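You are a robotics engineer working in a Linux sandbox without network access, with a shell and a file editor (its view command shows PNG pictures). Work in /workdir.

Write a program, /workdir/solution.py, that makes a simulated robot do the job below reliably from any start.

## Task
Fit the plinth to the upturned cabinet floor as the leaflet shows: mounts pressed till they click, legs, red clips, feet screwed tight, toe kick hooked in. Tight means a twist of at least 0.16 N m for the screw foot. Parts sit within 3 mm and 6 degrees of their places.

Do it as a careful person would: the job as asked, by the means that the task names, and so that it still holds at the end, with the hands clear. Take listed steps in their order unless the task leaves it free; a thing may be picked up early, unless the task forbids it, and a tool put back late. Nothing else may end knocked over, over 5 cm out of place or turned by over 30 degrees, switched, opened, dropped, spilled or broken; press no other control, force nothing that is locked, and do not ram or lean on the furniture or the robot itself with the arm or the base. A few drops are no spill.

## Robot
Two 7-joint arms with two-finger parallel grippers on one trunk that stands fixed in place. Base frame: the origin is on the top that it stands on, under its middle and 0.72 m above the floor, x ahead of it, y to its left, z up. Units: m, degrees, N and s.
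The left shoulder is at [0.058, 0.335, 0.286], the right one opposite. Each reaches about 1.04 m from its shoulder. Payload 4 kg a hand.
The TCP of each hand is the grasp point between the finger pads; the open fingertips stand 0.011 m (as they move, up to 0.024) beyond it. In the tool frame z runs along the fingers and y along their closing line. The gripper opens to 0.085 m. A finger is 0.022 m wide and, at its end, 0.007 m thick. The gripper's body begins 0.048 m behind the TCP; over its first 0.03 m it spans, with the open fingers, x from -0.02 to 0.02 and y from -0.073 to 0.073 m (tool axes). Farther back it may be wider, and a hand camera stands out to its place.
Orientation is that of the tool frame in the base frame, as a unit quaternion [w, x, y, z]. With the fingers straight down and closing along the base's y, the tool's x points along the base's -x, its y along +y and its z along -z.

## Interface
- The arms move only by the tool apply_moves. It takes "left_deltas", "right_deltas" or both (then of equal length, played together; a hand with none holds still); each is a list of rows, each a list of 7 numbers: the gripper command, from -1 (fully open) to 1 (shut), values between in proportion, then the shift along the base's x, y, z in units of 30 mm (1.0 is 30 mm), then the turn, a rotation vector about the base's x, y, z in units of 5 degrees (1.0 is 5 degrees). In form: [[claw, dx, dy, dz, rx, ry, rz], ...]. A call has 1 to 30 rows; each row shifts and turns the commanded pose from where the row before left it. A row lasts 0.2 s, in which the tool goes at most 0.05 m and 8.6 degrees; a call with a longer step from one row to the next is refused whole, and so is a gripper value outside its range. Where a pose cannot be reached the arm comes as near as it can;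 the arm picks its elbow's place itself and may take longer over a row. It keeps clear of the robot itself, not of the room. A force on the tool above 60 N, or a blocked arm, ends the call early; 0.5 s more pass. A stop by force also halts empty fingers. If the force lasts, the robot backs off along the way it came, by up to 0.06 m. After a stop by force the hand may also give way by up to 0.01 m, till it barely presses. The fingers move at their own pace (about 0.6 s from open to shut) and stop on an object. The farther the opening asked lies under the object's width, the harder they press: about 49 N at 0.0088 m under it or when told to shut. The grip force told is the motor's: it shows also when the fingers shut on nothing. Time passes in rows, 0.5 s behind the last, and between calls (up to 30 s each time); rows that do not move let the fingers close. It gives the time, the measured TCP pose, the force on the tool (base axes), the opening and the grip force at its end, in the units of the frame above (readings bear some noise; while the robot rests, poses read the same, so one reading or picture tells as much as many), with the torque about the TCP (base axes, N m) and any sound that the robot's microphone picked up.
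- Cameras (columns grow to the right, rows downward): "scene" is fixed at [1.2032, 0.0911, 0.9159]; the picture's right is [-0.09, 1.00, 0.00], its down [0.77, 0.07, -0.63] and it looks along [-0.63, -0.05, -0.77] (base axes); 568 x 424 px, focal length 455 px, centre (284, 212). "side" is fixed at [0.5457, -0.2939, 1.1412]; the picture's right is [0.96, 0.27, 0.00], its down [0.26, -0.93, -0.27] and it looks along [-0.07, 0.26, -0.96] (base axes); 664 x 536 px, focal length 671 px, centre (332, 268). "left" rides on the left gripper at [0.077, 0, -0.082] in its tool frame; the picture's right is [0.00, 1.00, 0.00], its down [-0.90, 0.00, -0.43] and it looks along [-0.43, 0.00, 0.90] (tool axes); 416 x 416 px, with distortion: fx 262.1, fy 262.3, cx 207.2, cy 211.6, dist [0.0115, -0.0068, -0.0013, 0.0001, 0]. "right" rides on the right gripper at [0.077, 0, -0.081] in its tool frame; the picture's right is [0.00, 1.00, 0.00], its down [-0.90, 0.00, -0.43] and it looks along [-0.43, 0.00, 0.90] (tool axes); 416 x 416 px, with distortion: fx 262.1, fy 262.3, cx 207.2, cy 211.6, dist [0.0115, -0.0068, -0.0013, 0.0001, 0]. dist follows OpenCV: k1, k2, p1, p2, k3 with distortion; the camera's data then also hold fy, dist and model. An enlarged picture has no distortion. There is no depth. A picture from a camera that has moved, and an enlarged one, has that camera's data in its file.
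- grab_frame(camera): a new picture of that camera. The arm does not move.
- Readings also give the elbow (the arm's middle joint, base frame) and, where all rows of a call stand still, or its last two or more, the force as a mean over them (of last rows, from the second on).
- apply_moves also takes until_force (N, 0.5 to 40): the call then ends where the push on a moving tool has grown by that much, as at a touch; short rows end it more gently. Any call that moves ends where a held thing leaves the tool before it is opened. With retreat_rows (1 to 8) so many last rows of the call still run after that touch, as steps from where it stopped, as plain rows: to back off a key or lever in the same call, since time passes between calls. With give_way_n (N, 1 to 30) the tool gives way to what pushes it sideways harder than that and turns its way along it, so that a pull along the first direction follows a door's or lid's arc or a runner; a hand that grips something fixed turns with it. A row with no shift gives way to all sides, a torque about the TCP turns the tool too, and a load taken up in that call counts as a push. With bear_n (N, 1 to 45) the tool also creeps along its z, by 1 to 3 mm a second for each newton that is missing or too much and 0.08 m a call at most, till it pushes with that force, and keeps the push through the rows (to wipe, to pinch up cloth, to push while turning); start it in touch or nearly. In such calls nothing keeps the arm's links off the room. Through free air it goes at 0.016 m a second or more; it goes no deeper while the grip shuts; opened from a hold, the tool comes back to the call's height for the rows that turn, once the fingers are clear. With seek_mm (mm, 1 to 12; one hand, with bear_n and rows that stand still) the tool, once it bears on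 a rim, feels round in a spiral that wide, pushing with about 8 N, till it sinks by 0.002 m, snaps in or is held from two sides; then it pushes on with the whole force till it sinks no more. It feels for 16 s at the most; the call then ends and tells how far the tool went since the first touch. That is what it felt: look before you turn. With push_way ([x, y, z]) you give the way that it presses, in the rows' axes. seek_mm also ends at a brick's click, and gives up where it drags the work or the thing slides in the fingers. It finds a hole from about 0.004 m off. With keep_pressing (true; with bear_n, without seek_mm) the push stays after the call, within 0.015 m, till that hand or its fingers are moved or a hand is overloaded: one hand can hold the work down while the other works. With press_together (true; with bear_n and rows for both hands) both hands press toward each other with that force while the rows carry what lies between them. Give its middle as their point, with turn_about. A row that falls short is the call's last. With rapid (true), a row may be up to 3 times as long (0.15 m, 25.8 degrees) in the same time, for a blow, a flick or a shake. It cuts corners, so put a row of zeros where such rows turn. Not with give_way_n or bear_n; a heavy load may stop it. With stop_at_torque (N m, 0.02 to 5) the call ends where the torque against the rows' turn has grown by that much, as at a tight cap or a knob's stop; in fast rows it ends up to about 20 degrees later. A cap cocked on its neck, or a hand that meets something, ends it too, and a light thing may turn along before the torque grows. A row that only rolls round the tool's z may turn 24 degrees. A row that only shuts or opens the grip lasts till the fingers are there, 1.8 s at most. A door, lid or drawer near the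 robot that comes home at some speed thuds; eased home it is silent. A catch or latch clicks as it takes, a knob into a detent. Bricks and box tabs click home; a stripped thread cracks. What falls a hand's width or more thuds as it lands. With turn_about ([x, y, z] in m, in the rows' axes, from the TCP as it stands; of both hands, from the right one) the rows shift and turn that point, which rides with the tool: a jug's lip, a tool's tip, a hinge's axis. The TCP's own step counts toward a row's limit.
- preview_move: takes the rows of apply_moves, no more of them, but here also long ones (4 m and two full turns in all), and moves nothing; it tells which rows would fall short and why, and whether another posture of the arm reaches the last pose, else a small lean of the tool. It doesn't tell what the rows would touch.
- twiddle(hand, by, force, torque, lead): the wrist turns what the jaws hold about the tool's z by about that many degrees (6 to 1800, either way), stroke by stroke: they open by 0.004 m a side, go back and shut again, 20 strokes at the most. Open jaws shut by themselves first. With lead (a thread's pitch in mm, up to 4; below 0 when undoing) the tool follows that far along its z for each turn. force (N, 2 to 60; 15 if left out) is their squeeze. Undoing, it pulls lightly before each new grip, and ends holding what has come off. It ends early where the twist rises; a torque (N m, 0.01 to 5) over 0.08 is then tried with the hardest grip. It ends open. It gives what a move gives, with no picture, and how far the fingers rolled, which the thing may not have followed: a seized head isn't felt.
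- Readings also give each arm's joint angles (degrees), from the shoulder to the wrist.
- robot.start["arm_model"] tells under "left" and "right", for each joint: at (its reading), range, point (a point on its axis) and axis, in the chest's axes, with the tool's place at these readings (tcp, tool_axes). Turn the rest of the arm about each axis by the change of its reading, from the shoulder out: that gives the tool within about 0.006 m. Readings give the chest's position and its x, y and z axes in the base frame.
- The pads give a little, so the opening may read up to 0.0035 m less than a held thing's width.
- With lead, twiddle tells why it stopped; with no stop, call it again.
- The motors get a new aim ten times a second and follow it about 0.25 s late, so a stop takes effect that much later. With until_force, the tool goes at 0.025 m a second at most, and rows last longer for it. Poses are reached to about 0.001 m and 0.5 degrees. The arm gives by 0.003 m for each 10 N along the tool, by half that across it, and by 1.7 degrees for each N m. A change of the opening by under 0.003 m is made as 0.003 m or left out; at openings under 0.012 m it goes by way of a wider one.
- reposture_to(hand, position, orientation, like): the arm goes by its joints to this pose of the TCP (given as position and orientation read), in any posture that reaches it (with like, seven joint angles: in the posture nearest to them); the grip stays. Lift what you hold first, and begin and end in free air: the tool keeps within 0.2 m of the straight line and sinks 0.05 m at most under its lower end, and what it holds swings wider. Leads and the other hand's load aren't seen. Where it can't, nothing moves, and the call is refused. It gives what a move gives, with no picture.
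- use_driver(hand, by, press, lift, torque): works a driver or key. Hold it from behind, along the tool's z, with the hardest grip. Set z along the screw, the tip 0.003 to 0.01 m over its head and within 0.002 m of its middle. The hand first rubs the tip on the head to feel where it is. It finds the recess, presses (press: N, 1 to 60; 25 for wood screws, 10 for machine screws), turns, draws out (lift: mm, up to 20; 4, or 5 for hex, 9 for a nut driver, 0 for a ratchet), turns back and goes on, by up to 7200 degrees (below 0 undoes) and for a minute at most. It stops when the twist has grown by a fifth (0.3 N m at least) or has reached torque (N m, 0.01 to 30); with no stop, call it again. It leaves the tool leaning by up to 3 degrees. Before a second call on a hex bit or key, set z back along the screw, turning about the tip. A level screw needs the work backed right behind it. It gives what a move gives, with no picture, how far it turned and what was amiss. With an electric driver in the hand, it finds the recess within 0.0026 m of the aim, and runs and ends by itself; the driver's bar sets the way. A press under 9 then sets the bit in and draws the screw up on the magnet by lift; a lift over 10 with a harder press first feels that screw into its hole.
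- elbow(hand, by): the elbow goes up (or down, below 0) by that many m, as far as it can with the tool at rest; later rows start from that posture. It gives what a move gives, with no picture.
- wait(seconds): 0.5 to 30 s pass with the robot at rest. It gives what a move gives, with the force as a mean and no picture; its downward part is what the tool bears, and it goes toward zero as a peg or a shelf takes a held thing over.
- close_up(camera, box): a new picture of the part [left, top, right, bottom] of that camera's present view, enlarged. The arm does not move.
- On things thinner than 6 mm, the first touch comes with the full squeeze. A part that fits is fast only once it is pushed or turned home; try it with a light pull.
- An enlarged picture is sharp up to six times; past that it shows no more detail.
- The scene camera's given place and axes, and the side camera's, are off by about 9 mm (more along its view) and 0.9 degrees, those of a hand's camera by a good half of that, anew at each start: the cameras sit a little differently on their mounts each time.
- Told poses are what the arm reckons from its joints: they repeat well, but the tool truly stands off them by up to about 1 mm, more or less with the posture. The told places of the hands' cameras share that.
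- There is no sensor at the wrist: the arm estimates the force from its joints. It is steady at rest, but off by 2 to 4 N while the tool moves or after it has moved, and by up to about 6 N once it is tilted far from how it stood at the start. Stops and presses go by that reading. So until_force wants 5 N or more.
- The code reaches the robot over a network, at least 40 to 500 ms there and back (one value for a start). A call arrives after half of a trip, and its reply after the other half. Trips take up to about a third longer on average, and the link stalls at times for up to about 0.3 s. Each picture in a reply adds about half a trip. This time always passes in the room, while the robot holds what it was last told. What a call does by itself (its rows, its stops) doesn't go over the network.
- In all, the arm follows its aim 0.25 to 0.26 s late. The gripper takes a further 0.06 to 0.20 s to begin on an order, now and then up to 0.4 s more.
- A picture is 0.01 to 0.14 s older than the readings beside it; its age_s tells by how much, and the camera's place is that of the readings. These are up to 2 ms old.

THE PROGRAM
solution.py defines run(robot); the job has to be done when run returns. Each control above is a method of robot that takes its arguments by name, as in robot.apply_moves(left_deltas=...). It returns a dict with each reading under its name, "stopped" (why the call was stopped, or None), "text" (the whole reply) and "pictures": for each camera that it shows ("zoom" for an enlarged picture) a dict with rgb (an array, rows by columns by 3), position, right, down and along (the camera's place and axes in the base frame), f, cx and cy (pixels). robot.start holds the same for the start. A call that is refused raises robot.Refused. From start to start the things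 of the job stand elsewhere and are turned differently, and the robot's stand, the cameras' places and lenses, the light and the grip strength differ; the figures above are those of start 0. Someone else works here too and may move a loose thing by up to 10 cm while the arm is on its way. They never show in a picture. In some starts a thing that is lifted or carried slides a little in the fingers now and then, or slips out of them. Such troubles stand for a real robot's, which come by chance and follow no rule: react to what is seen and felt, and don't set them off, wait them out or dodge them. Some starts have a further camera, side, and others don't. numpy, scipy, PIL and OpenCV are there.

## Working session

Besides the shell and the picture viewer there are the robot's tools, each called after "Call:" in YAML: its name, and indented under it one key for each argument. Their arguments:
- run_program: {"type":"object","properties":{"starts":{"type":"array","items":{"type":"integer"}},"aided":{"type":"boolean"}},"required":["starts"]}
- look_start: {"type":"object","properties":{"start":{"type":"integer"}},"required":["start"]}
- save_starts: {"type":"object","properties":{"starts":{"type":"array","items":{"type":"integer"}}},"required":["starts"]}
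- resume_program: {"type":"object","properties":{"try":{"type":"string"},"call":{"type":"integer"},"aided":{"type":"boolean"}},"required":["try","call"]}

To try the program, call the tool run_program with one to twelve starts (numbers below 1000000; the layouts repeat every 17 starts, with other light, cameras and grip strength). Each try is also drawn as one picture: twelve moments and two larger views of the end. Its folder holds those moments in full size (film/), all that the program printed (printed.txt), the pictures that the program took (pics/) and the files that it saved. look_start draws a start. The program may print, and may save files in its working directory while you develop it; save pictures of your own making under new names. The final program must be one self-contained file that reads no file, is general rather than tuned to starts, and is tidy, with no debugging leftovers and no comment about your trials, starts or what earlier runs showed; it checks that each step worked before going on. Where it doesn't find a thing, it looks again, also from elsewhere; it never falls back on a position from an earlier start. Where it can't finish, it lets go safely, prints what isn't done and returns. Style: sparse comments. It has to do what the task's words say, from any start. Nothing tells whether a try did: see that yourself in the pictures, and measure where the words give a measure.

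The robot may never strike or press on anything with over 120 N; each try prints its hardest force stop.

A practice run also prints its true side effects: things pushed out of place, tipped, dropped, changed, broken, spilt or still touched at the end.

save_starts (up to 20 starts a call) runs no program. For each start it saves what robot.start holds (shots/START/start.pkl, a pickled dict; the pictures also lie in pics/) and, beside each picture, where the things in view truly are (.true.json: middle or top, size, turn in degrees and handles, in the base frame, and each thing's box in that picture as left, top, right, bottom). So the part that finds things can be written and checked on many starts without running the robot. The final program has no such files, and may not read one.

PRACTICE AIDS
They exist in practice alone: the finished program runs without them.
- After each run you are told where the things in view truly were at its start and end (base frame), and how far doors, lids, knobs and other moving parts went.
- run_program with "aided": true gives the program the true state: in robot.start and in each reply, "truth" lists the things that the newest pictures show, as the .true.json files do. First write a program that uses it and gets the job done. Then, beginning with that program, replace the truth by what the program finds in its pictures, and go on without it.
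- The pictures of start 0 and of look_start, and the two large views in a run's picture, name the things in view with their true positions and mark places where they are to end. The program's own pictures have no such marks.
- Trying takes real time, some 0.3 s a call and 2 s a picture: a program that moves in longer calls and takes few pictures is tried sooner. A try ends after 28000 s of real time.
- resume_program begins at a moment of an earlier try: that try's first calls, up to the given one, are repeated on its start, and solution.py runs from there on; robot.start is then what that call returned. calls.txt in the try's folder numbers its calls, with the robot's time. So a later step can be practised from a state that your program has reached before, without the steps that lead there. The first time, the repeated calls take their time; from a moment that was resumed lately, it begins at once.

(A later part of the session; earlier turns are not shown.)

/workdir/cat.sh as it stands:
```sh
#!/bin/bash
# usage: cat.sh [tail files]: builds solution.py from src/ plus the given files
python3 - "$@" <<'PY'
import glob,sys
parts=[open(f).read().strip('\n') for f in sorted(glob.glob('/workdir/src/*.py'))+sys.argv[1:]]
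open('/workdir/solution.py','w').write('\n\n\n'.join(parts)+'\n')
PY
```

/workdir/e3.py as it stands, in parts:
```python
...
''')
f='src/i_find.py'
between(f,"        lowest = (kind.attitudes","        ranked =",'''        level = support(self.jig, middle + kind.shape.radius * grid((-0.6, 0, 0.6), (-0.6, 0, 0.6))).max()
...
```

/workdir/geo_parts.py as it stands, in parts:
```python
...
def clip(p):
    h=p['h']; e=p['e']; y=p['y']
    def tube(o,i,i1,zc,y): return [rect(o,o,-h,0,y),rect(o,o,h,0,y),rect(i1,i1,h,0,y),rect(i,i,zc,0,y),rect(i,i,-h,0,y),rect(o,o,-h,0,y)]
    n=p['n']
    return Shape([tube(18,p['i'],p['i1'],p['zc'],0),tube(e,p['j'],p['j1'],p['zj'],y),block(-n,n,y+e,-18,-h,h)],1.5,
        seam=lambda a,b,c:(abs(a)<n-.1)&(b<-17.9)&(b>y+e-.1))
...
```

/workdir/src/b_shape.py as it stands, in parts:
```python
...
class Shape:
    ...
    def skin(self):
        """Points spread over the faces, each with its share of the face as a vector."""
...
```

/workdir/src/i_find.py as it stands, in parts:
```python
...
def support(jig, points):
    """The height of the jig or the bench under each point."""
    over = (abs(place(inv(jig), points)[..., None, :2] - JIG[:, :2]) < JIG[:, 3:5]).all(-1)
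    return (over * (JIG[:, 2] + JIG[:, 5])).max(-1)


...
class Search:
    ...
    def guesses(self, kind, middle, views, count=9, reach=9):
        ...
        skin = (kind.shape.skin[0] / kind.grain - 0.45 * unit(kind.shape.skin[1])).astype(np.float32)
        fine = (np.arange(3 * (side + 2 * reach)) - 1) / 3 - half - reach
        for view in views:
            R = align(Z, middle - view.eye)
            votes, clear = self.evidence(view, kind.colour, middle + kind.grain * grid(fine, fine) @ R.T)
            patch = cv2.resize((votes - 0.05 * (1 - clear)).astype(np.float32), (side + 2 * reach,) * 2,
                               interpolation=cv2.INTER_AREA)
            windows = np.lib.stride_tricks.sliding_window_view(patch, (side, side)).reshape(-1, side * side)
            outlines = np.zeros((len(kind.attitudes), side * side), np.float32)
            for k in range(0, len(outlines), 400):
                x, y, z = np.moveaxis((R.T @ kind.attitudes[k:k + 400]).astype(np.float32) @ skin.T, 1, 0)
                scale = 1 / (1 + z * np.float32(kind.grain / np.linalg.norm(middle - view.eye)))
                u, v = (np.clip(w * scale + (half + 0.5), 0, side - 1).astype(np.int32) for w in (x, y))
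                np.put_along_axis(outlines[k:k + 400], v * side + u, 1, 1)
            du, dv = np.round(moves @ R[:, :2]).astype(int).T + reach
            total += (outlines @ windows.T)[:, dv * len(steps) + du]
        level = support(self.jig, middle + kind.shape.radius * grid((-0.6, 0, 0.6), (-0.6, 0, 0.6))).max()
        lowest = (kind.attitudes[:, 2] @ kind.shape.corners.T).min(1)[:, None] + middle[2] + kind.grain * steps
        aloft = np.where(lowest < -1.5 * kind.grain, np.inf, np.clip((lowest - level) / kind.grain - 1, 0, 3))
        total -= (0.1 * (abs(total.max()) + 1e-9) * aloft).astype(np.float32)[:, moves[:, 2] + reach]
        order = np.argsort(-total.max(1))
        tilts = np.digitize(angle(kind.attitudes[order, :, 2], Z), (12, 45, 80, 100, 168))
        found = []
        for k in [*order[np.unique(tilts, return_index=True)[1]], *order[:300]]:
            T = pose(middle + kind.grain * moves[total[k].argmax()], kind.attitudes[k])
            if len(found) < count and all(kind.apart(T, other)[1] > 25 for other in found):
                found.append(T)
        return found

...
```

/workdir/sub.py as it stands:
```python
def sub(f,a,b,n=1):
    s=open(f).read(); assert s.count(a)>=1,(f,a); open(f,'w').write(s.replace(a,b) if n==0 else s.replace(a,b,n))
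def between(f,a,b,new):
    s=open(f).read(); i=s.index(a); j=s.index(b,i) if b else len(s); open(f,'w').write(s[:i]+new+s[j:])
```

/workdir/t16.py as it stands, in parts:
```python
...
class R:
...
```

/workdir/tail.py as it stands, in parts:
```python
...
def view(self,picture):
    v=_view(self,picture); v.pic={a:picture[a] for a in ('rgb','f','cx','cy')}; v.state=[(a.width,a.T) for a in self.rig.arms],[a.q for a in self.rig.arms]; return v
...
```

```bash
cd /workdir && export OMP_NUM_THREADS=1 OPENBLAS_NUM_THREADS=1; (timeout 550 python3 t16.py 017_start34 017_start35 017_start37 017_start40 > o1.txt 2>&1 &) ; timeout 550 python3 t16.py 017_start43 017_start46 017_start49 > o2.txt 2>&1; sleep 45; cat o1.txt o2.txt
```

```text
017_start34 first [ 0.5202 -0.0261] jig [ 0.4984 -0.0107] 45.0 [8, 8, 4, 6, 5, 8, 8, 3, 6, 4, 8, 8] rss 253
  leaflet 1 missing 0 t0.5/0 m0.8/0 m1.0/0 m0.6/0 m0.4/0 f0.6/1 f0.4/1 f0.5/1 f0.1/1 c0.2/0 c0.4/-0 l0.4/-0 l0.4/0 l0.4/0 l0.5/0 cpu 56 rss 530
017_start35 first [ 0.543 -0.013] jig [ 0.4983 -0.0103] 45.0 [8, 8, 4, 4, 7, 8, 8, 8, 8, 8, 3, 6, 0, 8, 8, 8, 8] rss 530
  leaflet 1 missing 0 t0.3/0 m0.7/0 m0.2/0 m0.6/1 m0.4/0 f0.4/0 f0.6/1 f0.6/0 f0.6/-0 c0.6/-0 c0.8/0 l0.2/-0 l0.4/0 l0.6/0 l0.3/0 cpu 58 rss 569
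017_start37 first [ 0.5105 -0.0053] jig [ 0.4986 -0.0106] 45.02 [8, 8, 4, 3, 8, 8, 8, 6, 3, 0, 8, 8] rss 569
  leaflet 1 missing 0 t0.5/0 m0.1/0 m0.5/-0 m0.6/1 m0.7/1 f0.2/0 f0.3/1 f0.5/1 f0.4/-1 c0.5/-0 c0.3/0 l0.3/-0 l0.4/0 l0.4/0 l0.5/0 cpu 46 rss 569
017_start43 first [ 0.475 -0.026] jig [ 0.498  -0.0105] 45.04 [8, 8, 0, 4, 6, 8, 8, 3, 7, 4, 8, 8] rss 253
  leaflet 1 missing 0 t0.9/0 m0.4/0 m0.7/0 m1.1/1 m0.5/-0 f0.8/1 f0.9/0 f0.9/-1 f0.5/-1 c0.8/0 c1.0/0 l1.0/-0 l0.7/0 l0.6/0 l0.6/0 cpu 55 rss 529
017_start46 first [0.5657 0.0281] jig [0.5601 0.0448] 89.98 [8, 8, 4, 8, 8, 8, 8, 3, 8, 4, 8, 8] rss 529
  leaflet 1 missing 0 t1.0/0 m0.2/0 m0.6/0 m0.7/1 m0.3/0 f0.2/0 f0.3/0 f0.2/1 f0.6/-0 c0.5/1 c0.6/0 l0.4/0 l0.4/0 l0.3/0 l0.3/0 cpu 54 rss 530
017_start49 first [0.5419 0.0063] jig [ 0.4985 -0.0108] 45.02 [8, 4, 5, 7, 8, 8, 8, 8, 8, 0, 5, 0, 8, 8, 7, 8] rss 530
  leaflet 1 missing 0 t0.4/0 m0.5/0 m0.6/1 m0.3/0 m0.4/-1 f0.8/0 f0.4/1 f0.6/1 f0.3/1 c0.7/0 c0.3/0 l0.9/0 l0.4/0 l0.5/0 l0.5/0 cpu 55 rss 536
```

```bash
cd /workdir && python3 - <<'E'
from sub import *
between('src/i_find.py',"            outlines = np.zeros((len(kind.attitudes), side * side)","        level = support(self.jig, middle","""            du, dv = np.round(moves @ R[:, :2]).astype(int).T + reach
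            for k in range(0, len(total), 200):
                x, y, z = np.moveaxis((R.T @ kind.attitudes[k:k + 200]).astype(np.float32) @ skin.T, 1, 0)
                scale = 1 / (1 + z * np.float32(kind.grain / np.linalg.norm(middle - view.eye)))
                u, v = (np.clip(w * scale + (half + 0.5), 0, side - 1).astype(np.int32) for w in (x, y))
                outlines = np.zeros((len(x), side * side), np.float32)
                np.put_along_axis(outlines, v * side + u, 1, 1)
                total[k:k + 200] += (outlines @ windows.T)[:, dv * len(steps) + du]
""")
sub('src/i_find.py',"""        total -= (0.1 * (abs(total.max()) + 1e-9) * aloft).astype(np.float32)[:, moves[:, 2] + reach]
""","""        for row, fines in zip(total, 0.1 * (abs(total.max()) + 1e-9) * aloft):
            row -= fines[moves[:, 2] + reach]
""")
E
export OMP_NUM_THREADS=1 OPENBLAS_NUM_THREADS=1; timeout 550 python3 t16.py 017_start43 ; grep -h "END\|^\[.*==" runs/017_start34/log.txt | tail -3;  grep -h "END" runs/017*/log.txt
```

```text
017_start43 first [ 0.475 -0.026] jig [ 0.498  -0.0105] 45.04 [8, 8, 0, 4, 6, 8, 8, 3, 7, 4, 8, 8] rss 253
  leaflet 1 missing 0 t0.9/0 m0.4/0 m0.7/0 m1.1/1 m0.5/-0 f0.8/1 f0.9/0 f0.9/-1 f0.5/-1 c0.8/0 c1.0/0 l1.0/-0 l0.7/0 l0.6/0 l0.6/0 cpu 49 rss 427
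[1994s #701] == real 2957 cpu 142 rss 823
[2038s #722] == real 3005 cpu 143 rss 823
[2058s #737] END real 3026 cpu 146 done 15
[2058s #737] END real 3026 cpu 146 done 15
[2401s #1424] END real 3347 cpu 1044 done 0
[1764s #681] END real 2732 cpu 141 done 15
[1676s #632] END real 2619 cpu 161 done 15
[2566s #1135] END real 3738 cpu 269 done 15
[894s #648] END real 1250 cpu 153 done 3
[2018s #1292] END real 3039 cpu 963 done 0
```

```bash
cd /workdir && ./cat.sh tail.py
```

```text
(no output)
```

Call:
run_program:
  starts: [52,53,56,58,63,64,66,67]
  aided: true

```text
start 52: the program ran to its end; ended at 1832 s after 752 calls; force stops 0; side effects: none; picture: runs/019_start52/film.png
truly, at the start (base frame, m): square plinth leg middle [0.569, 0.216, 0.056], turned 45.0 degrees; square plinth leg middle [0.831, 0.21, 0.056], turned -26.0 degrees; square plinth leg middle [0.754, 0.426, 0.013], turned 132.0 degrees; square plinth leg middle [0.651, 0.401, 0.056], turned -65.0 degrees; toe kick clip middle [0.759, 0.031, 0.015], turned -54.0 degrees; toe kick clip middle [0.548, 0.285, 0.022], turned 21.0 degrees; toe kick middle [0.353, 0.125, 0.049], turned -134.0 degrees; leg mount middle [0.143, -0.069, 0.019], turned 117.0 degrees; leg mount middle [0.409, -0.192, 0.03], turned 152.0 degrees; leg mount middle [0.175, -0.279, 0.032], turned 131.0 degrees; leg mount middle [0.318, -0.184, 0.034], turned 45.0 degrees; screw foot middle [0.182, -0.003, 0.014], turned -56.0 degrees; screw foot middle [0.184, -0.184, 0.028], turned -130.0 degrees; screw foot middle [0.679, 0.245, 0.028], turned -58.0 degrees; screw foot middle [0.689, 0.088, 0.028], turned 118.0 degrees; plinth leaflet middle [0.21, 0.236, 0.133], turned 46.0 degrees
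truly, at the end (base frame, m): square plinth leg middle [0.534, 0.116, 0.079], turned 45.0 degrees; square plinth leg middle [0.371, -0.046, 0.079], turned -134.0 degrees; square plinth leg middle [0.448, -0.124, 0.079], turned 133.0 degrees; square plinth leg middle [0.612, 0.038, 0.079], turned -136.0 degrees; toe kick clip middle [0.456, -0.131, 0.064], turned 43.0 degrees; toe kick clip middle [0.619, 0.03, 0.064], turned 43.0 degrees; toe kick middle [0.558, -0.072, 0.081], turned 45.0 degrees; leg mount middle [0.534, 0.116, 0.038], turned -135.0 degrees; leg mount middle [0.371, -0.046, 0.038], turned -135.0 degrees; leg mount middle [0.612, 0.038, 0.038], turned -135.0 degrees; leg mount middle [0.448, -0.124, 0.038], turned 45.0 degrees; screw foot middle [0.534, 0.116, 0.121], turned -134.0 degrees; screw foot middle [0.371, -0.046, 0.121], turned -89.0 degrees; screw foot middle [0.448, -0.124, 0.121], turned -48.0 degrees; screw foot middle [0.612, 0.038, 0.121], turned -135.0 degrees
223 Trying again: the left hand missed the mount.
673 Trying again: the left hand missed the foot.

start 53: the program ran to its end; ended at 1595 s after 608 calls; force stops 0; side effects: none; picture: runs/019_start53/film.png
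truly, at the start (base frame, m): square plinth leg middle [0.569, 0.216, 0.056], turned 45.0 degrees; square plinth leg middle [0.646, 0.148, 0.056], turned 155.0 degrees; square plinth leg middle [0.83, 0.205, 0.056], turned 55.0 degrees; square plinth leg middle [0.549, 0.402, 0.013], turned -136.0 degrees; toe kick clip middle [0.526, 0.278, 0.022], turned 57.0 degrees; toe kick clip middle [0.631, 0.387, 0.022], turned -14.0 degrees; toe kick middle [0.383, 0.105, 0.063], turned 45.0 degrees; leg mount middle [0.141, -0.255, 0.032], turned -98.0 degrees; leg mount middle [0.443, -0.219, 0.03], turned 144.0 degrees; leg mount middle [0.192, -0.329, 0.024], turned 56.0 degrees; leg mount middle [0.276, -0.135, 0.032], turned 60.0 degrees; screw foot middle [0.117, -0.158, 0.028], turned -139.0 degrees; screw foot middle [0.161, -0.095, 0.028], turned 100.0 degrees; screw foot middle [0.7, 0.219, 0.028], turned 45.0 degrees; screw foot middle [0.817, 0.081, 0.014], turned -93.0 degrees; upturned cabinet floor middle [0.499, -0.011, 0.023], turned 45.0 degrees
truly, at the end (base frame, m): square plinth leg middle [0.535, 0.116, 0.079], turned 46.0 degrees; square plinth leg middle [0.612, 0.038, 0.079], turned 134.0 degrees; square plinth leg middle [0.449, -0.124, 0.079], turned -45.0 degrees; square plinth leg middle [0.371, -0.046, 0.079], turned 135.0 degrees; toe kick clip middle [0.619, 0.031, 0.064], turned 43.0 degrees; toe kick clip middle [0.456, -0.132, 0.064], turned 45.0 degrees; toe kick middle [0.559, -0.072, 0.081], turned 45.0 degrees; leg mount middle [0.535, 0.116, 0.038], turned -135.0 degrees; leg mount middle [0.449, -0.124, 0.038], turned 45.0 degrees; leg mount middle [0.612, 0.038, 0.038], turned -135.0 degrees; leg mount middle [0.371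, -0.045, 0.038], turned 45.0 degrees; screw foot middle [0.371, -0.046, 0.121], turned 91.0 degrees; screw foot middle [0.449, -0.124, 0.121], turned -92.0 degrees; screw foot middle [0.612, 0.038, 0.121], turned 12.0 degrees; screw foot middle [0.535, 0.116, 0.121], turned -57.0 degrees

start 56: the program ran to its end; ended at 1627 s after 620 calls; force stops 0; side effects: none; picture: runs/019_start56/film.png
truly, at the start (base frame, m): square plinth leg middle [0.569, 0.216, 0.056], turned 45.0 degrees; square plinth leg middle [0.457, 0.24, 0.042], turned 116.0 degrees; square plinth leg middle [0.675, 0.385, 0.056], turned 40.0 degrees; square plinth leg middle [0.621, 0.185, 0.056], turned 139.0 degrees; toe kick clip middle [0.708, 0.076, 0.022], turned -119.0 degrees; toe kick clip middle [0.651, 0.127, 0.022], turned -71.0 degrees; toe kick middle [0.383, 0.105, 0.063], turned 45.0 degrees; leg mount middle [0.153, -0.265, 0.032], turned -134.0 degrees; leg mount middle [0.378, -0.244, 0.034], turned 45.0 degrees; leg mount middle [0.148, -0.088, 0.023], turned 89.0 degrees; leg mount middle [0.318, -0.184, 0.034], turned 45.0 degrees; screw foot middle [0.083, -0.179, 0.028], turned -176.0 degrees; screw foot middle [0.207, -0.305, 0.028], turned -7.0 degrees; screw foot middle [0.725, 0.2, 0.028], turned -153.0 degrees; screw foot middle [0.521, 0.377, 0.014], turned -143.0 degrees; plinth leaflet middle [0.228, 0.239, 0.133], turned 39.0 degrees
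truly, at the end (base frame, m): square plinth leg middle [0.371, -0.045, 0.079], turned 46.0 degrees; square plinth leg middle [0.535, 0.117, 0.079], turned 135.0 degrees; square plinth leg middle [0.612, 0.038, 0.079], turned 43.0 degrees; square plinth leg middle [0.449, -0.123, 0.079], turned 134.0 degrees; toe kick clip middle [0.455, -0.131, 0.064], turned 44.0 degrees; toe kick clip middle [0.619, 0.031, 0.064], turned 43.0 degrees; toe kick middle [0.558, -0.071, 0.081], turned 44.0 degrees; leg mount middle [0.371, -0.045, 0.038], turned -135.0 degrees; leg mount middle [0.612, 0.038, 0.038], turned 45.0 degrees; leg mount middle [0.535, 0.117, 0.038], turned 45.0 degrees; leg mount middle [0.449, -0.123, 0.038], turned 45.0 degrees; screw foot middle [0.371, -0.045, 0.121], turned -149.0 degrees; screw foot middle [0.449, -0.123, 0.121], turned 105.0 degrees; screw foot middle [0.612, 0.038, 0.121], turned -106.0 degrees; screw foot middle [0.535, 0.117, 0.121], turned -27.0 degrees

start 58: the program ran to its end; ended at 1639 s after 623 calls; force stops 0; side effects: none; picture: runs/019_start58/film.png
truly, at the start (base frame, m): square plinth leg middle [0.45, 0.255, 0.056], turned 90.0 degrees; square plinth leg middle [0.726, 0.397, 0.042], turned -137.0 degrees; square plinth leg middle [0.403, 0.336, 0.056], turned -56.0 degrees; square plinth leg middle [0.294, 0.302, 0.013], turned -95.0 degrees; toe kick clip middle [0.383, 0.404, 0.022], turned 29.0 degrees; toe kick clip middle [0.665, 0.339, 0.022], turned -28.0 degrees; toe kick middle [0.396, 0.045, 0.063], turned 90.0 degrees; leg mount middle [0.509, -0.383, 0.03], turned 121.0 degrees; leg mount middle [0.64, -0.205, 0.034], turned 90.0 degrees; leg mount middle [0.406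, -0.358, 0.032], turned -8.0 degrees; leg mount middle [0.499, -0.173, 0.03], turned 118.0 degrees; screw foot middle [0.633, -0.389, 0.028], turned -1.0 degrees; screw foot middle [0.385, -0.153, 0.028], turned -9.0 degrees; screw foot middle [0.505, 0.392, 0.028], turned -179.0 degrees; screw foot middle [0.585, 0.546, 0.014], turned -164.0 degrees; upturned cabinet floor middle [0.56, 0.045, 0.023], turned 90.0 degrees
truly, at the end (base frame, m): square plinth leg middle [0.606, 0.16, 0.079], turned 89.0 degrees; square plinth leg middle [0.495, -0.069, 0.079], turned -179.0 degrees; square plinth leg middle [0.496, 0.161, 0.079], turned -89.0 degrees; square plinth leg middle [0.605, -0.07, 0.079], turned 179.0 degrees; toe kick clip middle [0.615, -0.07, 0.064], turned 89.0 degrees; toe kick clip middle [0.617, 0.16, 0.064], turned 89.0 degrees; toe kick middle [0.646, 0.045, 0.081], turned 90.0 degrees; leg mount middle [0.496, 0.161, 0.038], turned -90.0 degrees; leg mount middle [0.605, -0.07, 0.038], turned 90.0 degrees; leg mount middle [0.495, -0.069, 0.038], turned 90.0 degrees; leg mount middle [0.606, 0.16, 0.038], turned -90.0 degrees; screw foot middle [0.605, -0.07, 0.121], turned 89.0 degrees; screw foot middle [0.495, -0.069, 0.121], turned 0.0 degrees; screw foot middle [0.606, 0.16, 0.121], turned -150.0 degrees; screw foot middle [0.496, 0.161, 0.121], turned 2.0 degrees; orange t-shirt middle [0.233, -0.478, 0.044], its own corners (two of the hem, then the upper outer ends) [[0.327, -0.47, 0.003], [0.223, -0.496, 0.002], [0.314, -0.349, 0.012], [0.302, -0.537, 0.001]], the middle of its top edge [0.123, -0.446, 0.005], 12% lying open

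start 63: the program ran to its end; ended at 1937 s after 628 calls; force stops 0; side effects: none; picture: runs/019_start63/film.png
truly, at the start (base frame, m): square plinth leg middle [0.45, 0.255, 0.056], turned 90.0 degrees; square plinth leg middle [0.729, 0.256, 0.042], turned -1.0 degrees; square plinth leg middle [0.65, 0.442, 0.056], turned -164.0 degrees; square plinth leg middle [0.352, 0.293, 0.042], turned -64.0 degrees; toe kick clip middle [0.531, 0.435, 0.022], turned -114.0 degrees; toe kick clip middle [0.605, 0.504, 0.008], turned -76.0 degrees; toe kick middle [0.396, 0.045, 0.063], turned 90.0 degrees; leg mount middle [0.64, -0.305, 0.034], turned 90.0 degrees; leg mount middle [0.356, -0.24, 0.023], turned -38.0 degrees; leg mount middle [0.418, -0.348, 0.032], turned -39.0 degrees; leg mount middle [0.621, -0.427, 0.016], turned 20.0 degrees; screw foot middle [0.449, -0.248, 0.028], turned -15.0 degrees; screw foot middle [0.506, -0.371, 0.028], turned 93.0 degrees; screw foot middle [0.556, 0.359, 0.028], turned -149.0 degrees; screw foot middle [0.356, 0.378, 0.021], turned 89.0 degrees; upturned cabinet floor middle [0.56, 0.045, 0.023], turned 90.0 degrees
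truly, at the end (base frame, m): square plinth leg middle [0.496, 0.16, 0.079], turned 90.0 degrees; square plinth leg middle [0.495, -0.069, 0.079], turned 0.0 degrees; square plinth leg middle [0.606, 0.16, 0.079], turned 178.0 degrees; square plinth leg middle [0.605, -0.07, 0.079], turned -91.0 degrees; toe kick clip middle [0.617, 0.16, 0.064], turned 88.0 degrees; toe kick clip middle [0.615, -0.07, 0.064], turned 88.0 degrees; toe kick middle [0.646, 0.043, 0.081], turned 90.0 degrees; leg mount middle [0.605, -0.07, 0.038], turned 90.0 degrees; leg mount middle [0.606, 0.16, 0.038], turned 90.0 degrees; leg mount middle [0.495, -0.069, 0.038], turned -90.0 degrees; leg mount middle [0.496, 0.161, 0.038], turned 90.0 degrees; screw foot middle [0.496, 0.16, 0.121], turned 120.0 degrees; screw foot middle [0.495, -0.069, 0.121], turned 150.0 degrees; screw foot middle [0.606, 0.16, 0.121], turned -48.0 degrees; screw foot middle [0.605, -0.07, 0.121], turned -99.0 degrees; painted trim middle [0.37, 0.86, 0.189], turned -90.0 degrees

start 64: the program ran to its end; ended at 1692 s after 621 calls; force stops 0; side effects: none; picture: runs/019_start64/film.png
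truly, at the start (base frame, m): square plinth leg middle [0.605, 0.18, 0.056], turned 45.0 degrees; square plinth leg middle [0.578, 0.295, 0.042], turned -169.0 degrees; square plinth leg middle [0.93, 0.273, 0.013], turned -100.0 degrees; square plinth leg middle [0.661, 0.128, 0.056], turned -7.0 degrees; toe kick clip middle [0.727, -0.072, 0.017], turned 80.0 degrees; toe kick clip middle [0.643, 0.346, 0.017], turned -58.0 degrees; toe kick middle [0.418, 0.07, 0.063], turned 45.0 degrees; leg mount middle [0.343, -0.35, 0.034], turned 45.0 degrees; leg mount middle [0.414, -0.279, 0.034], turned 45.0 degrees; leg mount middle [0.241, -0.364, 0.032], turned 145.0 degrees; leg mount middle [0.237, -0.071, 0.024], turned 141.0 degrees; screw foot middle [0.22, -0.175, 0.028], turned -26.0 degrees; screw foot middle [0.317, -0.177, 0.028], turned -155.0 degrees; screw foot middle [0.715, 0.182, 0.028], turned 129.0 degrees; screw foot middle [0.712, 0.077, 0.028], turned 79.0 degrees; plinth leaflet middle [0.259, 0.198, 0.133], turned 48.0 degrees
truly, at the end (base frame, m): square plinth leg middle [0.484, -0.159, 0.079], turned 43.0 degrees; square plinth leg middle [0.57, 0.081, 0.079], turned 136.0 degrees; square plinth leg middle [0.407, -0.08, 0.079], turned -134.0 degrees; square plinth leg middle [0.648, 0.003, 0.079], turned -45.0 degrees; toe kick clip middle [0.655, -0.004, 0.064], turned 44.0 degrees; toe kick clip middle [0.491, -0.166, 0.064], turned 44.0 degrees; toe kick middle [0.594, -0.106, 0.081], turned 45.0 degrees; leg mount middle [0.407, -0.08, 0.038], turned 45.0 degrees; leg mount middle [0.484, -0.159, 0.038], turned 45.0 degrees; leg mount middle [0.648, 0.003, 0.038], turned -135.0 degrees; leg mount middle [0.57, 0.081, 0.038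], turned 45.0 degrees; screw foot middle [0.57, 0.081, 0.121], turned 165.0 degrees; screw foot middle [0.407, -0.08, 0.121], turned -118.0 degrees; screw foot middle [0.484, -0.159, 0.121], turned 148.0 degrees; screw foot middle [0.648, 0.003, 0.121], turned -123.0 degrees

start 66: the program ran to its end; ended at 1782 s after 697 calls; force stops 0; side effects: none; picture: runs/019_start66/film.png
truly, at the start (base frame, m): square plinth leg middle [0.569, 0.216, 0.056], turned 45.0 degrees; square plinth leg middle [0.768, 0.119, 0.056], turned -161.0 degrees; square plinth leg middle [0.528, 0.279, 0.056], turned 130.0 degrees; square plinth leg middle [0.517, 0.334, 0.042], turned 60.0 degrees; toe kick clip middle [0.726, 0.068, 0.022], turned 104.0 degrees; toe kick clip middle [0.638, 0.173, 0.022], turned -29.0 degrees; toe kick middle [0.383, 0.105, 0.063], turned 45.0 degrees; leg mount middle [0.25, -0.359, 0.032], turned -63.0 degrees; leg mount middle [0.378, -0.244, 0.034], turned 45.0 degrees; leg mount middle [0.115, -0.087, 0.016], turned -168.0 degrees; leg mount middle [0.18, -0.017, 0.021], turned 25.0 degrees; screw foot middle [0.124, -0.229, 0.028], turned 155.0 degrees; screw foot middle [0.284, -0.152, 0.028], turned 134.0 degrees; screw foot middle [0.733, 0.192, 0.028], turned -152.0 degrees; screw foot middle [0.826, 0.281, 0.028], turned 119.0 degrees; upturned cabinet floor middle [0.499, -0.011, 0.023], turned 45.0 degrees
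truly, at the end (base frame, m): square plinth leg middle [0.612, 0.038, 0.079], turned 45.0 degrees; square plinth leg middle [0.371, -0.045, 0.079], turned -134.0 degrees; square plinth leg middle [0.535, 0.116, 0.079], turned 135.0 degrees; square plinth leg middle [0.449, -0.124, 0.079], turned 45.0 degrees; toe kick clip middle [0.456, -0.131, 0.064], turned 44.0 degrees; toe kick clip middle [0.619, 0.031, 0.064], turned 45.0 degrees; toe kick middle [0.559, -0.071, 0.081], turned 45.0 degrees; leg mount middle [0.612, 0.038, 0.038], turned 45.0 degrees; leg mount middle [0.449, -0.123, 0.038], turned 45.0 degrees; leg mount middle [0.371, -0.045, 0.038], turned -135.0 degrees; leg mount middle [0.535, 0.117, 0.038], turned -135.0 degrees; screw foot middle [0.449, -0.124, 0.121], turned -165.0 degrees; screw foot middle [0.371, -0.045, 0.121], turned 167.0 degrees; screw foot middle [0.612, 0.038, 0.121], turned -166.0 degrees; screw foot middle [0.535, 0.116, 0.121], turned 135.0 degrees
1144 Trying again: the left hand missed the foot.

start 67: the program ran to its end; ended at 1654 s after 659 calls; force stops 0; side effects: none; picture: runs/019_start67/film.png
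truly, at the start (base frame, m): square plinth leg middle [0.569, 0.216, 0.056], turned 45.0 degrees; square plinth leg middle [0.511, 0.33, 0.042], turned -32.0 degrees; square plinth leg middle [0.694, 0.437, 0.042], turned -37.0 degrees; square plinth leg middle [0.563, 0.297, 0.056], turned -62.0 degrees; toe kick clip middle [0.652, 0.128, 0.022], turned 148.0 degrees; toe kick clip middle [0.815, 0.208, 0.022], turned 169.0 degrees; toe kick middle [0.383, 0.105, 0.063], turned 45.0 degrees; leg mount middle [0.216, -0.418, 0.018], turned 135.0 degrees; leg mount middle [0.378, -0.244, 0.034], turned 45.0 degrees; leg mount middle [0.197, -0.205, 0.032], turned 148.0 degrees; leg mount middle [0.141, -0.039, 0.016], turned 66.0 degrees; screw foot middle [0.088, -0.165, 0.028], turned 112.0 degrees; screw foot middle [0.305, -0.106, 0.028], turned 169.0 degrees; screw foot middle [0.697, 0.24, 0.028], turned 18.0 degrees; screw foot middle [0.757, 0.378, 0.014], turned -4.0 degrees; plinth leaflet middle [0.227, 0.251, 0.133], turned 41.0 degrees
truly, at the end (base frame, m): square plinth leg middle [0.535, 0.117, 0.079], turned 46.0 degrees; square plinth leg middle [0.612, 0.039, 0.079], turned -46.0 degrees; square plinth leg middle [0.371, -0.045, 0.079], turned -135.0 degrees; square plinth leg middle [0.449, -0.123, 0.079], turned -136.0 degrees; toe kick clip middle [0.456, -0.131, 0.064], turned 43.0 degrees; toe kick clip middle [0.62, 0.031, 0.064], turned 43.0 degrees; toe kick middle [0.559, -0.072, 0.081], turned 45.0 degrees; leg mount middle [0.535, 0.117, 0.038], turned 45.0 degrees; leg mount middle [0.449, -0.123, 0.038], turned 45.0 degrees; leg mount middle [0.612, 0.038, 0.038], turned -135.0 degrees; leg mount middle [0.371, -0.045,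 0.038], turned 45.0 degrees; screw foot middle [0.371, -0.045, 0.121], turned -90.0 degrees; screw foot middle [0.449, -0.123, 0.121], turned 103.0 degrees; screw foot middle [0.612, 0.039, 0.121], turned 136.0 degrees; screw foot middle [0.535, 0.117, 0.121], turned 152.0 degrees
130 Trying again: the left hand missed the mount.
```

```bash
cd /workdir
for s in 52 53 56 58 63 64 66 67; do echo "--- $s"; grep -h "NOTE\|REFUSED\|PRINT\|END\|NONE\|NO STOP\|rescan\|hand_over\|set_down\|lose\|clearing" runs/019_start$s/log.txt | cut -c1-210; done
```

```text
--- 52
[223s #183] PRINT Trying again: the left hand missed the mount.
[223s #183] rescan [-419.    39.2   32.3]
[510s #365] hand_over left
[673s #454] PRINT Trying again: the left hand missed the foot.
[673s #454] rescan [307.3  52.5  28.5]
[696s #495]   update foot NONE col -1.00 out 0.02 w 4.9 moved [-2.6 -3.5 -7.2] [-40.9  15.    0.2] err [-102.2   -8.6   -6.7] tilt 48.5/0 yaw 0.0
[1229s #598] set_down left
[1489s #657] hand_over right
[1823s #750] END real 2708 cpu 188 done 15
--- 53
[449s #316]   confirm mount NONE col 0.00 out 0.00 w 0.0 moved [0. 0. 0.] [0. 0. 0.] err [-1.2  0.4 -0.2] tilt 0.2/0 yaw 0.1
[1281s #510] set_down left
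[1586s #606] END real 2391 cpu 150 done 15
--- 56
[1297s #521] hand_over left
[1620s #618] END real 2459 cpu 156 done 15
--- 58
[468s #320] hand_over right
[1320s #529] hand_over left
[1630s #621] END real 2472 cpu 165 done 15
--- 63
[714s #375] set_down left
[1570s #537] hand_over left
[1924s #626] END real 2658 cpu 162 done 15
--- 64
[480s #322] hand_over left
[561s #366] REFUSED reposture_to reposture_to was refused: it found no way there; nothing moved
[1682s #619] END real 2607 cpu 168 done 15
--- 66
[293s #217] hand_over left
[398s #272]   contact -0.5 NO STOP [0.4 0.6]
[1128s #484] REFUSED reposture_to reposture_to was refused: it found no way there; nothing moved
[1130s #486] REFUSED reposture_to reposture_to was refused: it found no way there; nothing moved
[1132s #488] REFUSED reposture_to reposture_to was refused: it found no way there; nothing moved
[1133s #490] REFUSED reposture_to reposture_to was refused: it found no way there; nothing moved
[1144s #497] PRINT Trying again: the left hand missed the foot.
[1144s #497] rescan [-418.5  109.7   27.5]
[1457s #599] set_down left
[1771s #695] END real 2668 cpu 167 done 15
--- 67
[130s #126] PRINT Trying again: the left hand missed the mount.
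[130s #126] rescan [-350.3   76.8   31.7]
[151s #167]   update mount NONE col -1.00 out 0.01 w 4.4 moved [ -2.1   0.1 -12.5] [ -5.2 -49.5  14.6] err [-23.6 -68.1 -10.7] tilt 49.6/30 yaw 5.6
[322s #270] hand_over right
[1646s #657] END real 2513 cpu 164 done 15
```

```bash
cd /workdir && grep -B14 -A6 "missed the mount" runs/019_start52/mycalls.txt | cut -c1-230; echo; grep -B12 -A3 "missed the foot" runs/019_start52/mycalls.txt | cut -c1-230; grep -A6 "update foot NONE" runs/019_start52/log.txt | cut -c1-230
```

```text
[212s #174]    apply_moves left {} p [113.9  66.4 144.4] F [ 1.3  1.6 -1.7] w 46.7 q [-23.  37.  -1.  86.   1.  57.  20.]  
[212s #175]    close_up  {'camera': 'left'}  
[212s #175]   confirm mount ok col 1.00 out 0.98 w 1.0 moved [-0.7 -0.3  0. ] [-0.1 -0.   0.1] err [-1.   0.4  0. ] tilt 0.1/0 yaw 0.1
[213s #176]    wait  {}  
[213s #176] == real 463 cpu 67 rss 511
[217s #177]    reposture_to left {} p [-419.7   39.   135.5] F [ 0.3  1.2 -0.3] w 46.7 q [-79.  51.  -1.  59.   1.  70. -31.]  
[218s #178]    wait  {}  
[219s #179]    apply_moves left {} p [-419.3   38.8  136.5] F [ 0.3  0.9 -0.3] w 53.8 q [-79.  51.  -1.  59.   1.  70. -31.]  
[219s #180]    close_up  {'camera': 'left'}  
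[219s #180]   confirm mount ok col 1.00 out 0.96 w 1.0 moved [0.1 0.3 0.1] [-0.1 -0.  -0. ] err [-0.6 -0.1  0.3] tilt 0.0/0 yaw -0.3
[219s #180] seize left mount at [-419.    39.2   32.3] tilt 0 grasp tilt 0 width 36
[220s #181]    apply_moves left {} p [-418.5   39.4  130.8] F [-0.6 -0.9  1.8] w 53.8 q [-79.  51.  -1.  60.   1.  69. -31.]  
[222s #182]    apply_moves left {'until_force': 10} p [-418.7   39.4  123.7] F [0.5 1.1 0.9] w 53.8 q [-79.  51.  -1.  60.   1.  68. -31.]  
[223s #183]    apply_moves left {} p [-418.9   39.2  147.5] F [ 0.  -0.9  0.8] w 53.8 q [-79.  50.  -1.  59.   1.  72. -31.]  
[223s #183] PRINT Trying again: the left hand missed the mount.
[223s #183] rescan [-419.    39.2   32.3]
[225s #184]    reposture_to left {} p [-262.3   61.2  193.3] F [-0.1 -1.2 -0.6] w 53.8 q [-67.  35.   1.  80.  -0.  66. -17.]  
[227s #185]    reposture_to left {} p [-391.9   30.   331.8] F [ 1.3 -0.4 -0.7] w 53.8 q [-74.  38.  -1.  48.  -4.  86. -16.]  
[228s #186]    wait  {}  
[229s #187]    apply_moves left {} p [-391.9   29.4  332.3] F [ 0.3 -0.3 -1. ] w 85.1 q [-74.  38.  -1.  48.  -4.  86. -16.]  
[229s #188]    close_up  {'camera': 'left'}  

[659s #445]    wait  {}  
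[662s #446]    reposture_to left {} p [315.4  55.7 127.2] F [-0.9  0.6 -0.8] w 46.7 q [-4. 53. -1. 56. -4. 72. 40.]  
[663s #447]    wait  {}  
[664s #448]    apply_moves left {} p [315.2  55.7 127.4] F [-1.1  0.7 -1. ] w 60.8 q [-4. 53. -1. 56. -4. 72. 40.]  
[664s #449]    close_up  {'camera': 'left'}  
[664s #449]   confirm foot ok col 0.97 out 0.79 w 1.0 moved [ 0.2 -0.1  0.1] [ 0.1  0.  -0. ] err [-0.5 -1.1  0.5] tilt 4.9/0 yaw 0.0
[664s #449] seize left foot at [307.3  52.5  28.5] tilt 5 grasp tilt 0 width 43
[665s #450]    apply_moves left {} p [314.6  56.  121.7] F [ 0.4 -0.1  1. ] w 60.8 q [-4. 53. -1. 56. -4. 72. 40.]  
[668s #451]    apply_moves left {'until_force': 10} p [308.6  53.7  47.3] F [0.1 0.3 1. ] w 60.8 q [-5. 58. -1. 61. -4. 62. 40.]  
[670s #452]    apply_moves left {} p [308.2  53.4  47. ] F [-0.2  0.7  0.1] w 0.0 q [-5. 58. -1. 61. -4. 62. 40.]  
[671s #453]    apply_moves left {} p [308.1  53.5  47. ] F [-0.1  0.7  0.3] w 61.1 q [-5. 58. -1. 61. -4. 62. 40.]  
[673s #454]    apply_moves left {} p [314.7  56.6 127.1] F [ 0.3 -0.2 -0.4] w 61.1 q [-4. 53. -2. 56. -4. 72. 40.]  
[673s #454] PRINT Trying again: the left hand missed the foot.
[673s #454] rescan [307.3  52.5  28.5]
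[675s #455]    reposture_to left {} p [274.3  59.  332.7] F [-1.5 -0.4 -0.5] w 61.1 q [-10.  35.   0.  53.  -1.  84.  51.]  
[676s #456]    wait  {}  
[696s #495]   update foot NONE col -1.00 out 0.02 w 4.9 moved [-2.6 -3.5 -7.2] [-40.9  15.    0.2] err [-102.2   -8.6   -6.7] tilt 48.5/0 yaw 0.0
[696s #495] update cpu 6 missing 0 gone ['foot'] new [('foot', [381, -14, 28], 1)]
[708s #496] == real 1076 cpu 136 rss 511
[729s #504]   confirm foot ok col 0.99 out 0.89 w 1.0 moved [-0.4  0.2 -0.3] [-0.4 -0.1 -0. ] err [-0.3  0.5 -0. ] tilt 1.2/0 yaw 0.0
[729s #504] seize left foot at [-344.8  100.2   28. ] tilt 1 grasp tilt 0 width 43
[739s #509]   inspect foot ok col 0.99 out 0.94 w 0.8 moved [-0.5  0.1 -0.1] [0.5 0.7 0. ] cpu 0 err [-1.1  0.3  0. ] tilt 0.5/0 yaw 0.0
[740s #510] == real 1109 cpu 140 rss 511
```

```bash
cd /workdir && grep -B24 -A3 "missed the foot" runs/019_start66/mycalls.txt | grep -v "\]    close_up" | cut -c1-230; echo; grep -B12 -A3 "missed the mount" runs/019_start67/mycalls.txt | cut -c1-230; grep -A6 "update mount NONE" runs/019_start67/log.txt | cut -c1-230; grep -A8 "missed the foot" runs/019_start66/log.txt | cut -c1-230;
```

```text
[1114s #478]    apply_moves right {} p [-115.5   65.8  229. ] F [-0.4 -0.1  0.9] w 53.6 q [ 60.  20. -23.  99.   9.  63.  57.]  
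[1114s #479]   confirm foot ok col 0.98 out 0.75 w 0.6 moved [0.2 1.  0.7] [-0.1  0.   0. ] err [ 0.5 -0.2  0.7] tilt 0.1/0 yaw 0.0
[1115s #480]    wait  {}  
[1115s #480] == real 1747 cpu 135 rss 513
[1123s #481]    reposture_to right {} p [-479.5 -311.8  416.2] F [-0.8 -0.4  0.3] w 53.6 q [ -5.  13. -43.  74.   9.  96. -12.]  
[1124s #482]    wait  {}  
[1128s #483]    reposture_to left {} p [116.   84.6 282. ] F [-1.   0.5 -0.2] w 54.4 q [-22.  28.  -2.  75.   1.  78. 106.]  
[1128s #484] REFUSED reposture_to reposture_to was refused: it found no way there; nothing moved
[1130s #485]    reposture_to left {} p [-148.3   18.9  206.3] F [-0.5  0.5  0.1] w 54.4 q [-54.  35.   0.  76.   1.  69. 129.]  
[1130s #486] REFUSED reposture_to reposture_to was refused: it found no way there; nothing moved
[1132s #487]    reposture_to left {} p [-289.2   45.2  166.9] F [-0.7  0.8  0.2] w 54.4 q [-68.  39.  -2.  76.   2.  64. 139.]  
[1132s #488] REFUSED reposture_to reposture_to was refused: it found no way there; nothing moved
[1133s #489]    reposture_to left {} p [-357.3   73.3  147.3] F [0.2 0.2 1.9] w 54.4 q [-75.  41.  -3.  76.   4.  62. 144.]  
[1133s #490] REFUSED reposture_to reposture_to was refused: it found no way there; nothing moved
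[1135s #491]    apply_moves left {} p [-416.2  109.1  128.3] F [ 0.7 -0.1 -0.4] w 54.4 q [-80.  43.  -7.  77.   7.  60. 147.]  
[1136s #492]    wait  {}  
[1137s #493]    apply_moves left {} p [-415.7  108.9  128.5] F [ 0.6  0.1 -0.4] w 61.1 q [-79.  43.  -7.  77.   7.  60. 147.]  
[1137s #494]   confirm foot ok col 0.97 out 0.87 w 1.0 moved [ 0.5  0.2 -0.7] [0.6 0.5 0. ] err [ 0.1 -0.2 -0.5] tilt 0.5/0 yaw 0.0
[1137s #494] seize left foot at [-418.5  109.7   27.5] tilt 0 grasp tilt 0 width 43
[1138s #495]    apply_moves left {} p [-415.7  108.9  128.5] F [ 0.6  0.1 -0.3] w 61.1 q [-79.  43.  -7.  77.   7.  60. 147.]  
[1142s #496]    apply_moves left {'until_force': 10} p [-416.6  109.4   51. ] F [-0.6  0.4  1.3] w 61.1 q [-80.  50.  -6.  80.   7.  51. 146.]  
[1144s #497]    apply_moves left {} p [-413.5  108.1  133.4] F [ 0.   0.5 -0.8] w 61.1 q [-80.  42.  -6.  77.   6.  59. 147.]  
[1144s #497] PRINT Trying again: the left hand missed the foot.
[1144s #497] rescan [-418.5  109.7   27.5]
[1146s #498]    reposture_to left {} p [-242.1  116.8  304.4] F [-0.5 -0.1  0.6] w 61.1 q [-59.  24.  -3.  78.  -7.  81. 150.]  
[1148s #499]    reposture_to left {} p [-389.3  123.5  313.4] F [0.5 1.  1.8] w 61.1 q [-75.  31.  -3.  64.  -7.  85. 133.]  

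[115s #117] == real 344 cpu 66 rss 511
[119s #118]    reposture_to left {} p [-351.1   76.2  135.9] F [-0.5  0.3  1.2] w 85.0 q [-75.  42.  -1.  78.   1.  60.  46.]  
[120s #119]    wait  {}  
[121s #120]    apply_moves left {} p [-350.9   76.   135.7] F [-0.5  0.3  1.1] w 54.2 q [-75.  42.  -1.  78.   1.  60.  46.]  
[121s #121]    close_up  {'camera': 'left'}  
[121s #121]   confirm mount ok col 1.00 out 0.96 w 1.0 moved [-0.1  1.  -0.2] [-0.1  0.1  0.1] err [-0.5  0.8 -0.3] tilt 0.0/0 yaw -0.2
[121s #121] seize left mount at [-350.3   76.8   31.7] tilt 0 grasp tilt 0 width 36
[122s #122]    apply_moves left {} p [-349.9   76.8  130.7] F [-1.2 -0.2  0.9] w 54.2 q [-75.  42.  -1.  79.   1.  60.  46.]  
[126s #123]    apply_moves left {'until_force': 10} p [-350.3   76.9   55.1] F [-0.6  0.6  2.3] w 54.2 q [-75.  48.  -0.  82.   1.  50.  46.]  
[127s #124]    apply_moves left {} p [-350.    76.6   55.1] F [-0.8  0.7  2.1] w 0.0 q [-75.  48.  -0.  82.   1.  50.  46.]  
[129s #125]    apply_moves left {} p [-349.9   76.7   55.1] F [-0.8  0.7  2. ] w 54.2 q [-75.  48.  -0.  82.   1.  50.  46.]  
[130s #126]    apply_moves left {} p [-351.3   75.5  136.1] F [-0.9  0.1  0.4] w 54.2 q [-75.  42.  -1.  78.   1.  60.  46.]  
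[130s #126] PRINT Trying again: the left hand missed the mount.
[130s #126] rescan [-350.3   76.8   31.7]
[132s #127]    reposture_to left {} p [-217.6   85.1  186.9] F [-1.  -0.7  0. ] w 54.2 q [-62.  30.  -0.  88.   0.  61.  60.]  
[134s #128]    reposture_to left {} p [-364.3   99.   328.8] F [-1.2  0.3 -0.3] w 54.2 q [-77.  25.  -3.  70.   2.  75.  42.]  
[151s #167]   update mount NONE col -1.00 out 0.01 w 4.4 moved [ -2.1   0.1 -12.5] [ -5.2 -49.5  14.6] err [-23.6 -68.1 -10.7] tilt 49.6/30 yaw 5.6
[151s #167] update cpu 8 missing 0 gone ['mount'] new [('mount', [-287, 110, 31], 31)]
[162s #168] == real 402 cpu 78 rss 511
[169s #172]   confirm mount ok col 1.00 out 0.95 w 1.0 moved [-0.4 -0.4  0.2] [ 0.1 -0.1  0.2] err [ 0.1 -0.2 -0.1] tilt 0.2/0 yaw 0.0
[169s #172] seize right mount at [-250.3  -79.9   33.9] tilt 0 grasp tilt 0 width 36
[178s #177]   inspect mount ok col 0.98 out 0.94 w 0.8 moved [-0.1  0.1  0.4] [ 0.2 -0.2  0. ] cpu 0 err [-0.2 -0.4  0.1] tilt 0.1/0 yaw 0.1
[179s #178] == real 420 cpu 79 rss 511
[1144s #497] PRINT Trying again: the left hand missed the foot.
[1144s #497] rescan [-418.5  109.7   27.5]
[1173s #539] update cpu 2 missing 0 gone [] new []
[1183s #540] == real 1831 cpu 143 rss 513
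[1199s #547]   confirm foot ok col 0.96 out 0.89 w 1.0 moved [-0.4  0.1 -0. ] [-0. -0.  0.] err [-0.4  0.  -0.1] tilt 0.7/0 yaw 0.0
[1199s #547] seize left foot at [-418.7  110.2   27.9] tilt 1 grasp tilt 0 width 43
[1209s #552]   inspect foot ok col 0.99 out 0.94 w 0.8 moved [-0.4 -0.  -0.3] [-0.   0.3  0. ] cpu 0 err [-0.4  0.3  0.2] tilt 0.4/0 yaw 0.0
[1211s #553] == real 1863 cpu 146 rss 513
[1214s #555] insert left foot at [-115.  -45.  132.] tilt 0
```

```bash
cd /workdir && ls runs/019_start52 | grep -v "^[fpc][0-9]" ; sed -n 180,184p runs/019_start52/calls.txt | cut -c1-500; grep "seize\|insert\|hand_over\|set_down" runs/019_start52/log.txt | cut -c1-200
```

```text
calls.txt
film
film.png
log.txt
mycalls.txt
pics
printed.txt
solution.py
180 219.4 s close_up
181 220.4 s apply_moves
182 221.6 s apply_moves
183 222.7 s apply_moves
184 224.7 s reposture_to
[133s #121] seize left mount at [-250.2    5.6   33.8] tilt 0 grasp tilt 0 width 36
[146s #129] insert left mount at [-115.  -45.   38.] tilt 0
[176s #151] seize left mount at [-292.3  210.    18.7] tilt 3 grasp tilt 0 width 36
[191s #159] insert left mount at [115.  65.  38.] tilt 0
[219s #180] seize left mount at [-419.    39.2   32.3] tilt 0 grasp tilt 0 width 36
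[262s #229] seize right mount at [-191.5  -65.3   30.6] tilt 30 grasp tilt 0 width 36
[279s #238] insert right mount at [-115.   65.   38.] tilt 0
[317s #261] seize left mount at [-419.1   38.7   31.9] tilt 0 grasp tilt 0 width 36
[334s #270] insert left mount at [115. -45.  38.] tilt 0
[370s #291] seize left leg at [210.  109.5  55.8] tilt 0 grasp tilt 0 width 26
[383s #299] insert left leg at [115.   65.   78.5] tilt 0
[410s #313] seize left leg at [399.1 182.6  55.7] tilt 0 grasp tilt 0 width 26
[424s #321] insert left leg at [115.  -45.   78.5] tilt 0
[450s #335] seize left leg at [390.8 -79.2  55.9] tilt 30 grasp tilt 30 width 26
[470s #344] insert left leg at [-115.    65.    78.5] tilt 30
[497s #359] seize left leg at [490.3 127.8  16.9] tilt 9 grasp tilt 105 width 26
[510s #365] hand_over left
[523s #372] seize right leg at [  0.2  19.4 188.5] tilt 80 grasp tilt 0 width 26
[545s #385] insert right leg at [-115.   -45.    78.5] tilt 0
[571s #401] seize left clip at [247.9 183.7  22.4] tilt 0 grasp tilt 0 width 36
[587s #409] insert left clip at [115. -45.  64.] tilt 0
[614s #425] seize right clip at [ 223.2 -157.8   15.4] tilt 40 grasp tilt 30 width 36
[634s #433] insert right clip at [-115.  -45.   64.] tilt 30
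[664s #449] seize left foot at [307.3  52.5  28.5] tilt 5 grasp tilt 0 width 43
[729s #504] seize left foot at [-344.8  100.2   28. ] tilt 1 grasp tilt 0 width 43
[744s #512] insert left foot at [-115.   65.  132.] tilt 1
[966s #546] seize left foot at [205.  -64.8  27.6] tilt 1 grasp tilt 0 width 43
[987s #555] insert left foot at [115. -45. 132.] tilt 0
[1210s #588] seize left foot at [381.3 -14.4  27.7] tilt 15 grasp tilt 15 width 43
[1229s #598] set_down left
[1245s #610] seize left foot at [ -0.2 -49.7  45.7] tilt 0 grasp tilt 0 width 43
[1264s #619] insert left foot at [-115.  -45.  132.] tilt 0
[1477s #651] seize right foot at [-218.7  229.3   14. ] tilt 15 grasp tilt 165 width 26
[1489s #657] hand_over right
[1510s #664] seize left foot at [ -0.1  20.5 250.3] tilt 87 grasp tilt 0 width 43
[1536s #677] insert left foot at [115.  65. 132.] tilt 0
[1746s #709] seize right toe kick at [ -6.6 207.6  49.8] tilt 1 grasp tilt 0 width 8
[1773s #719] insert right toe kick at [  0.  -94.2  81. ] tilt 0
```

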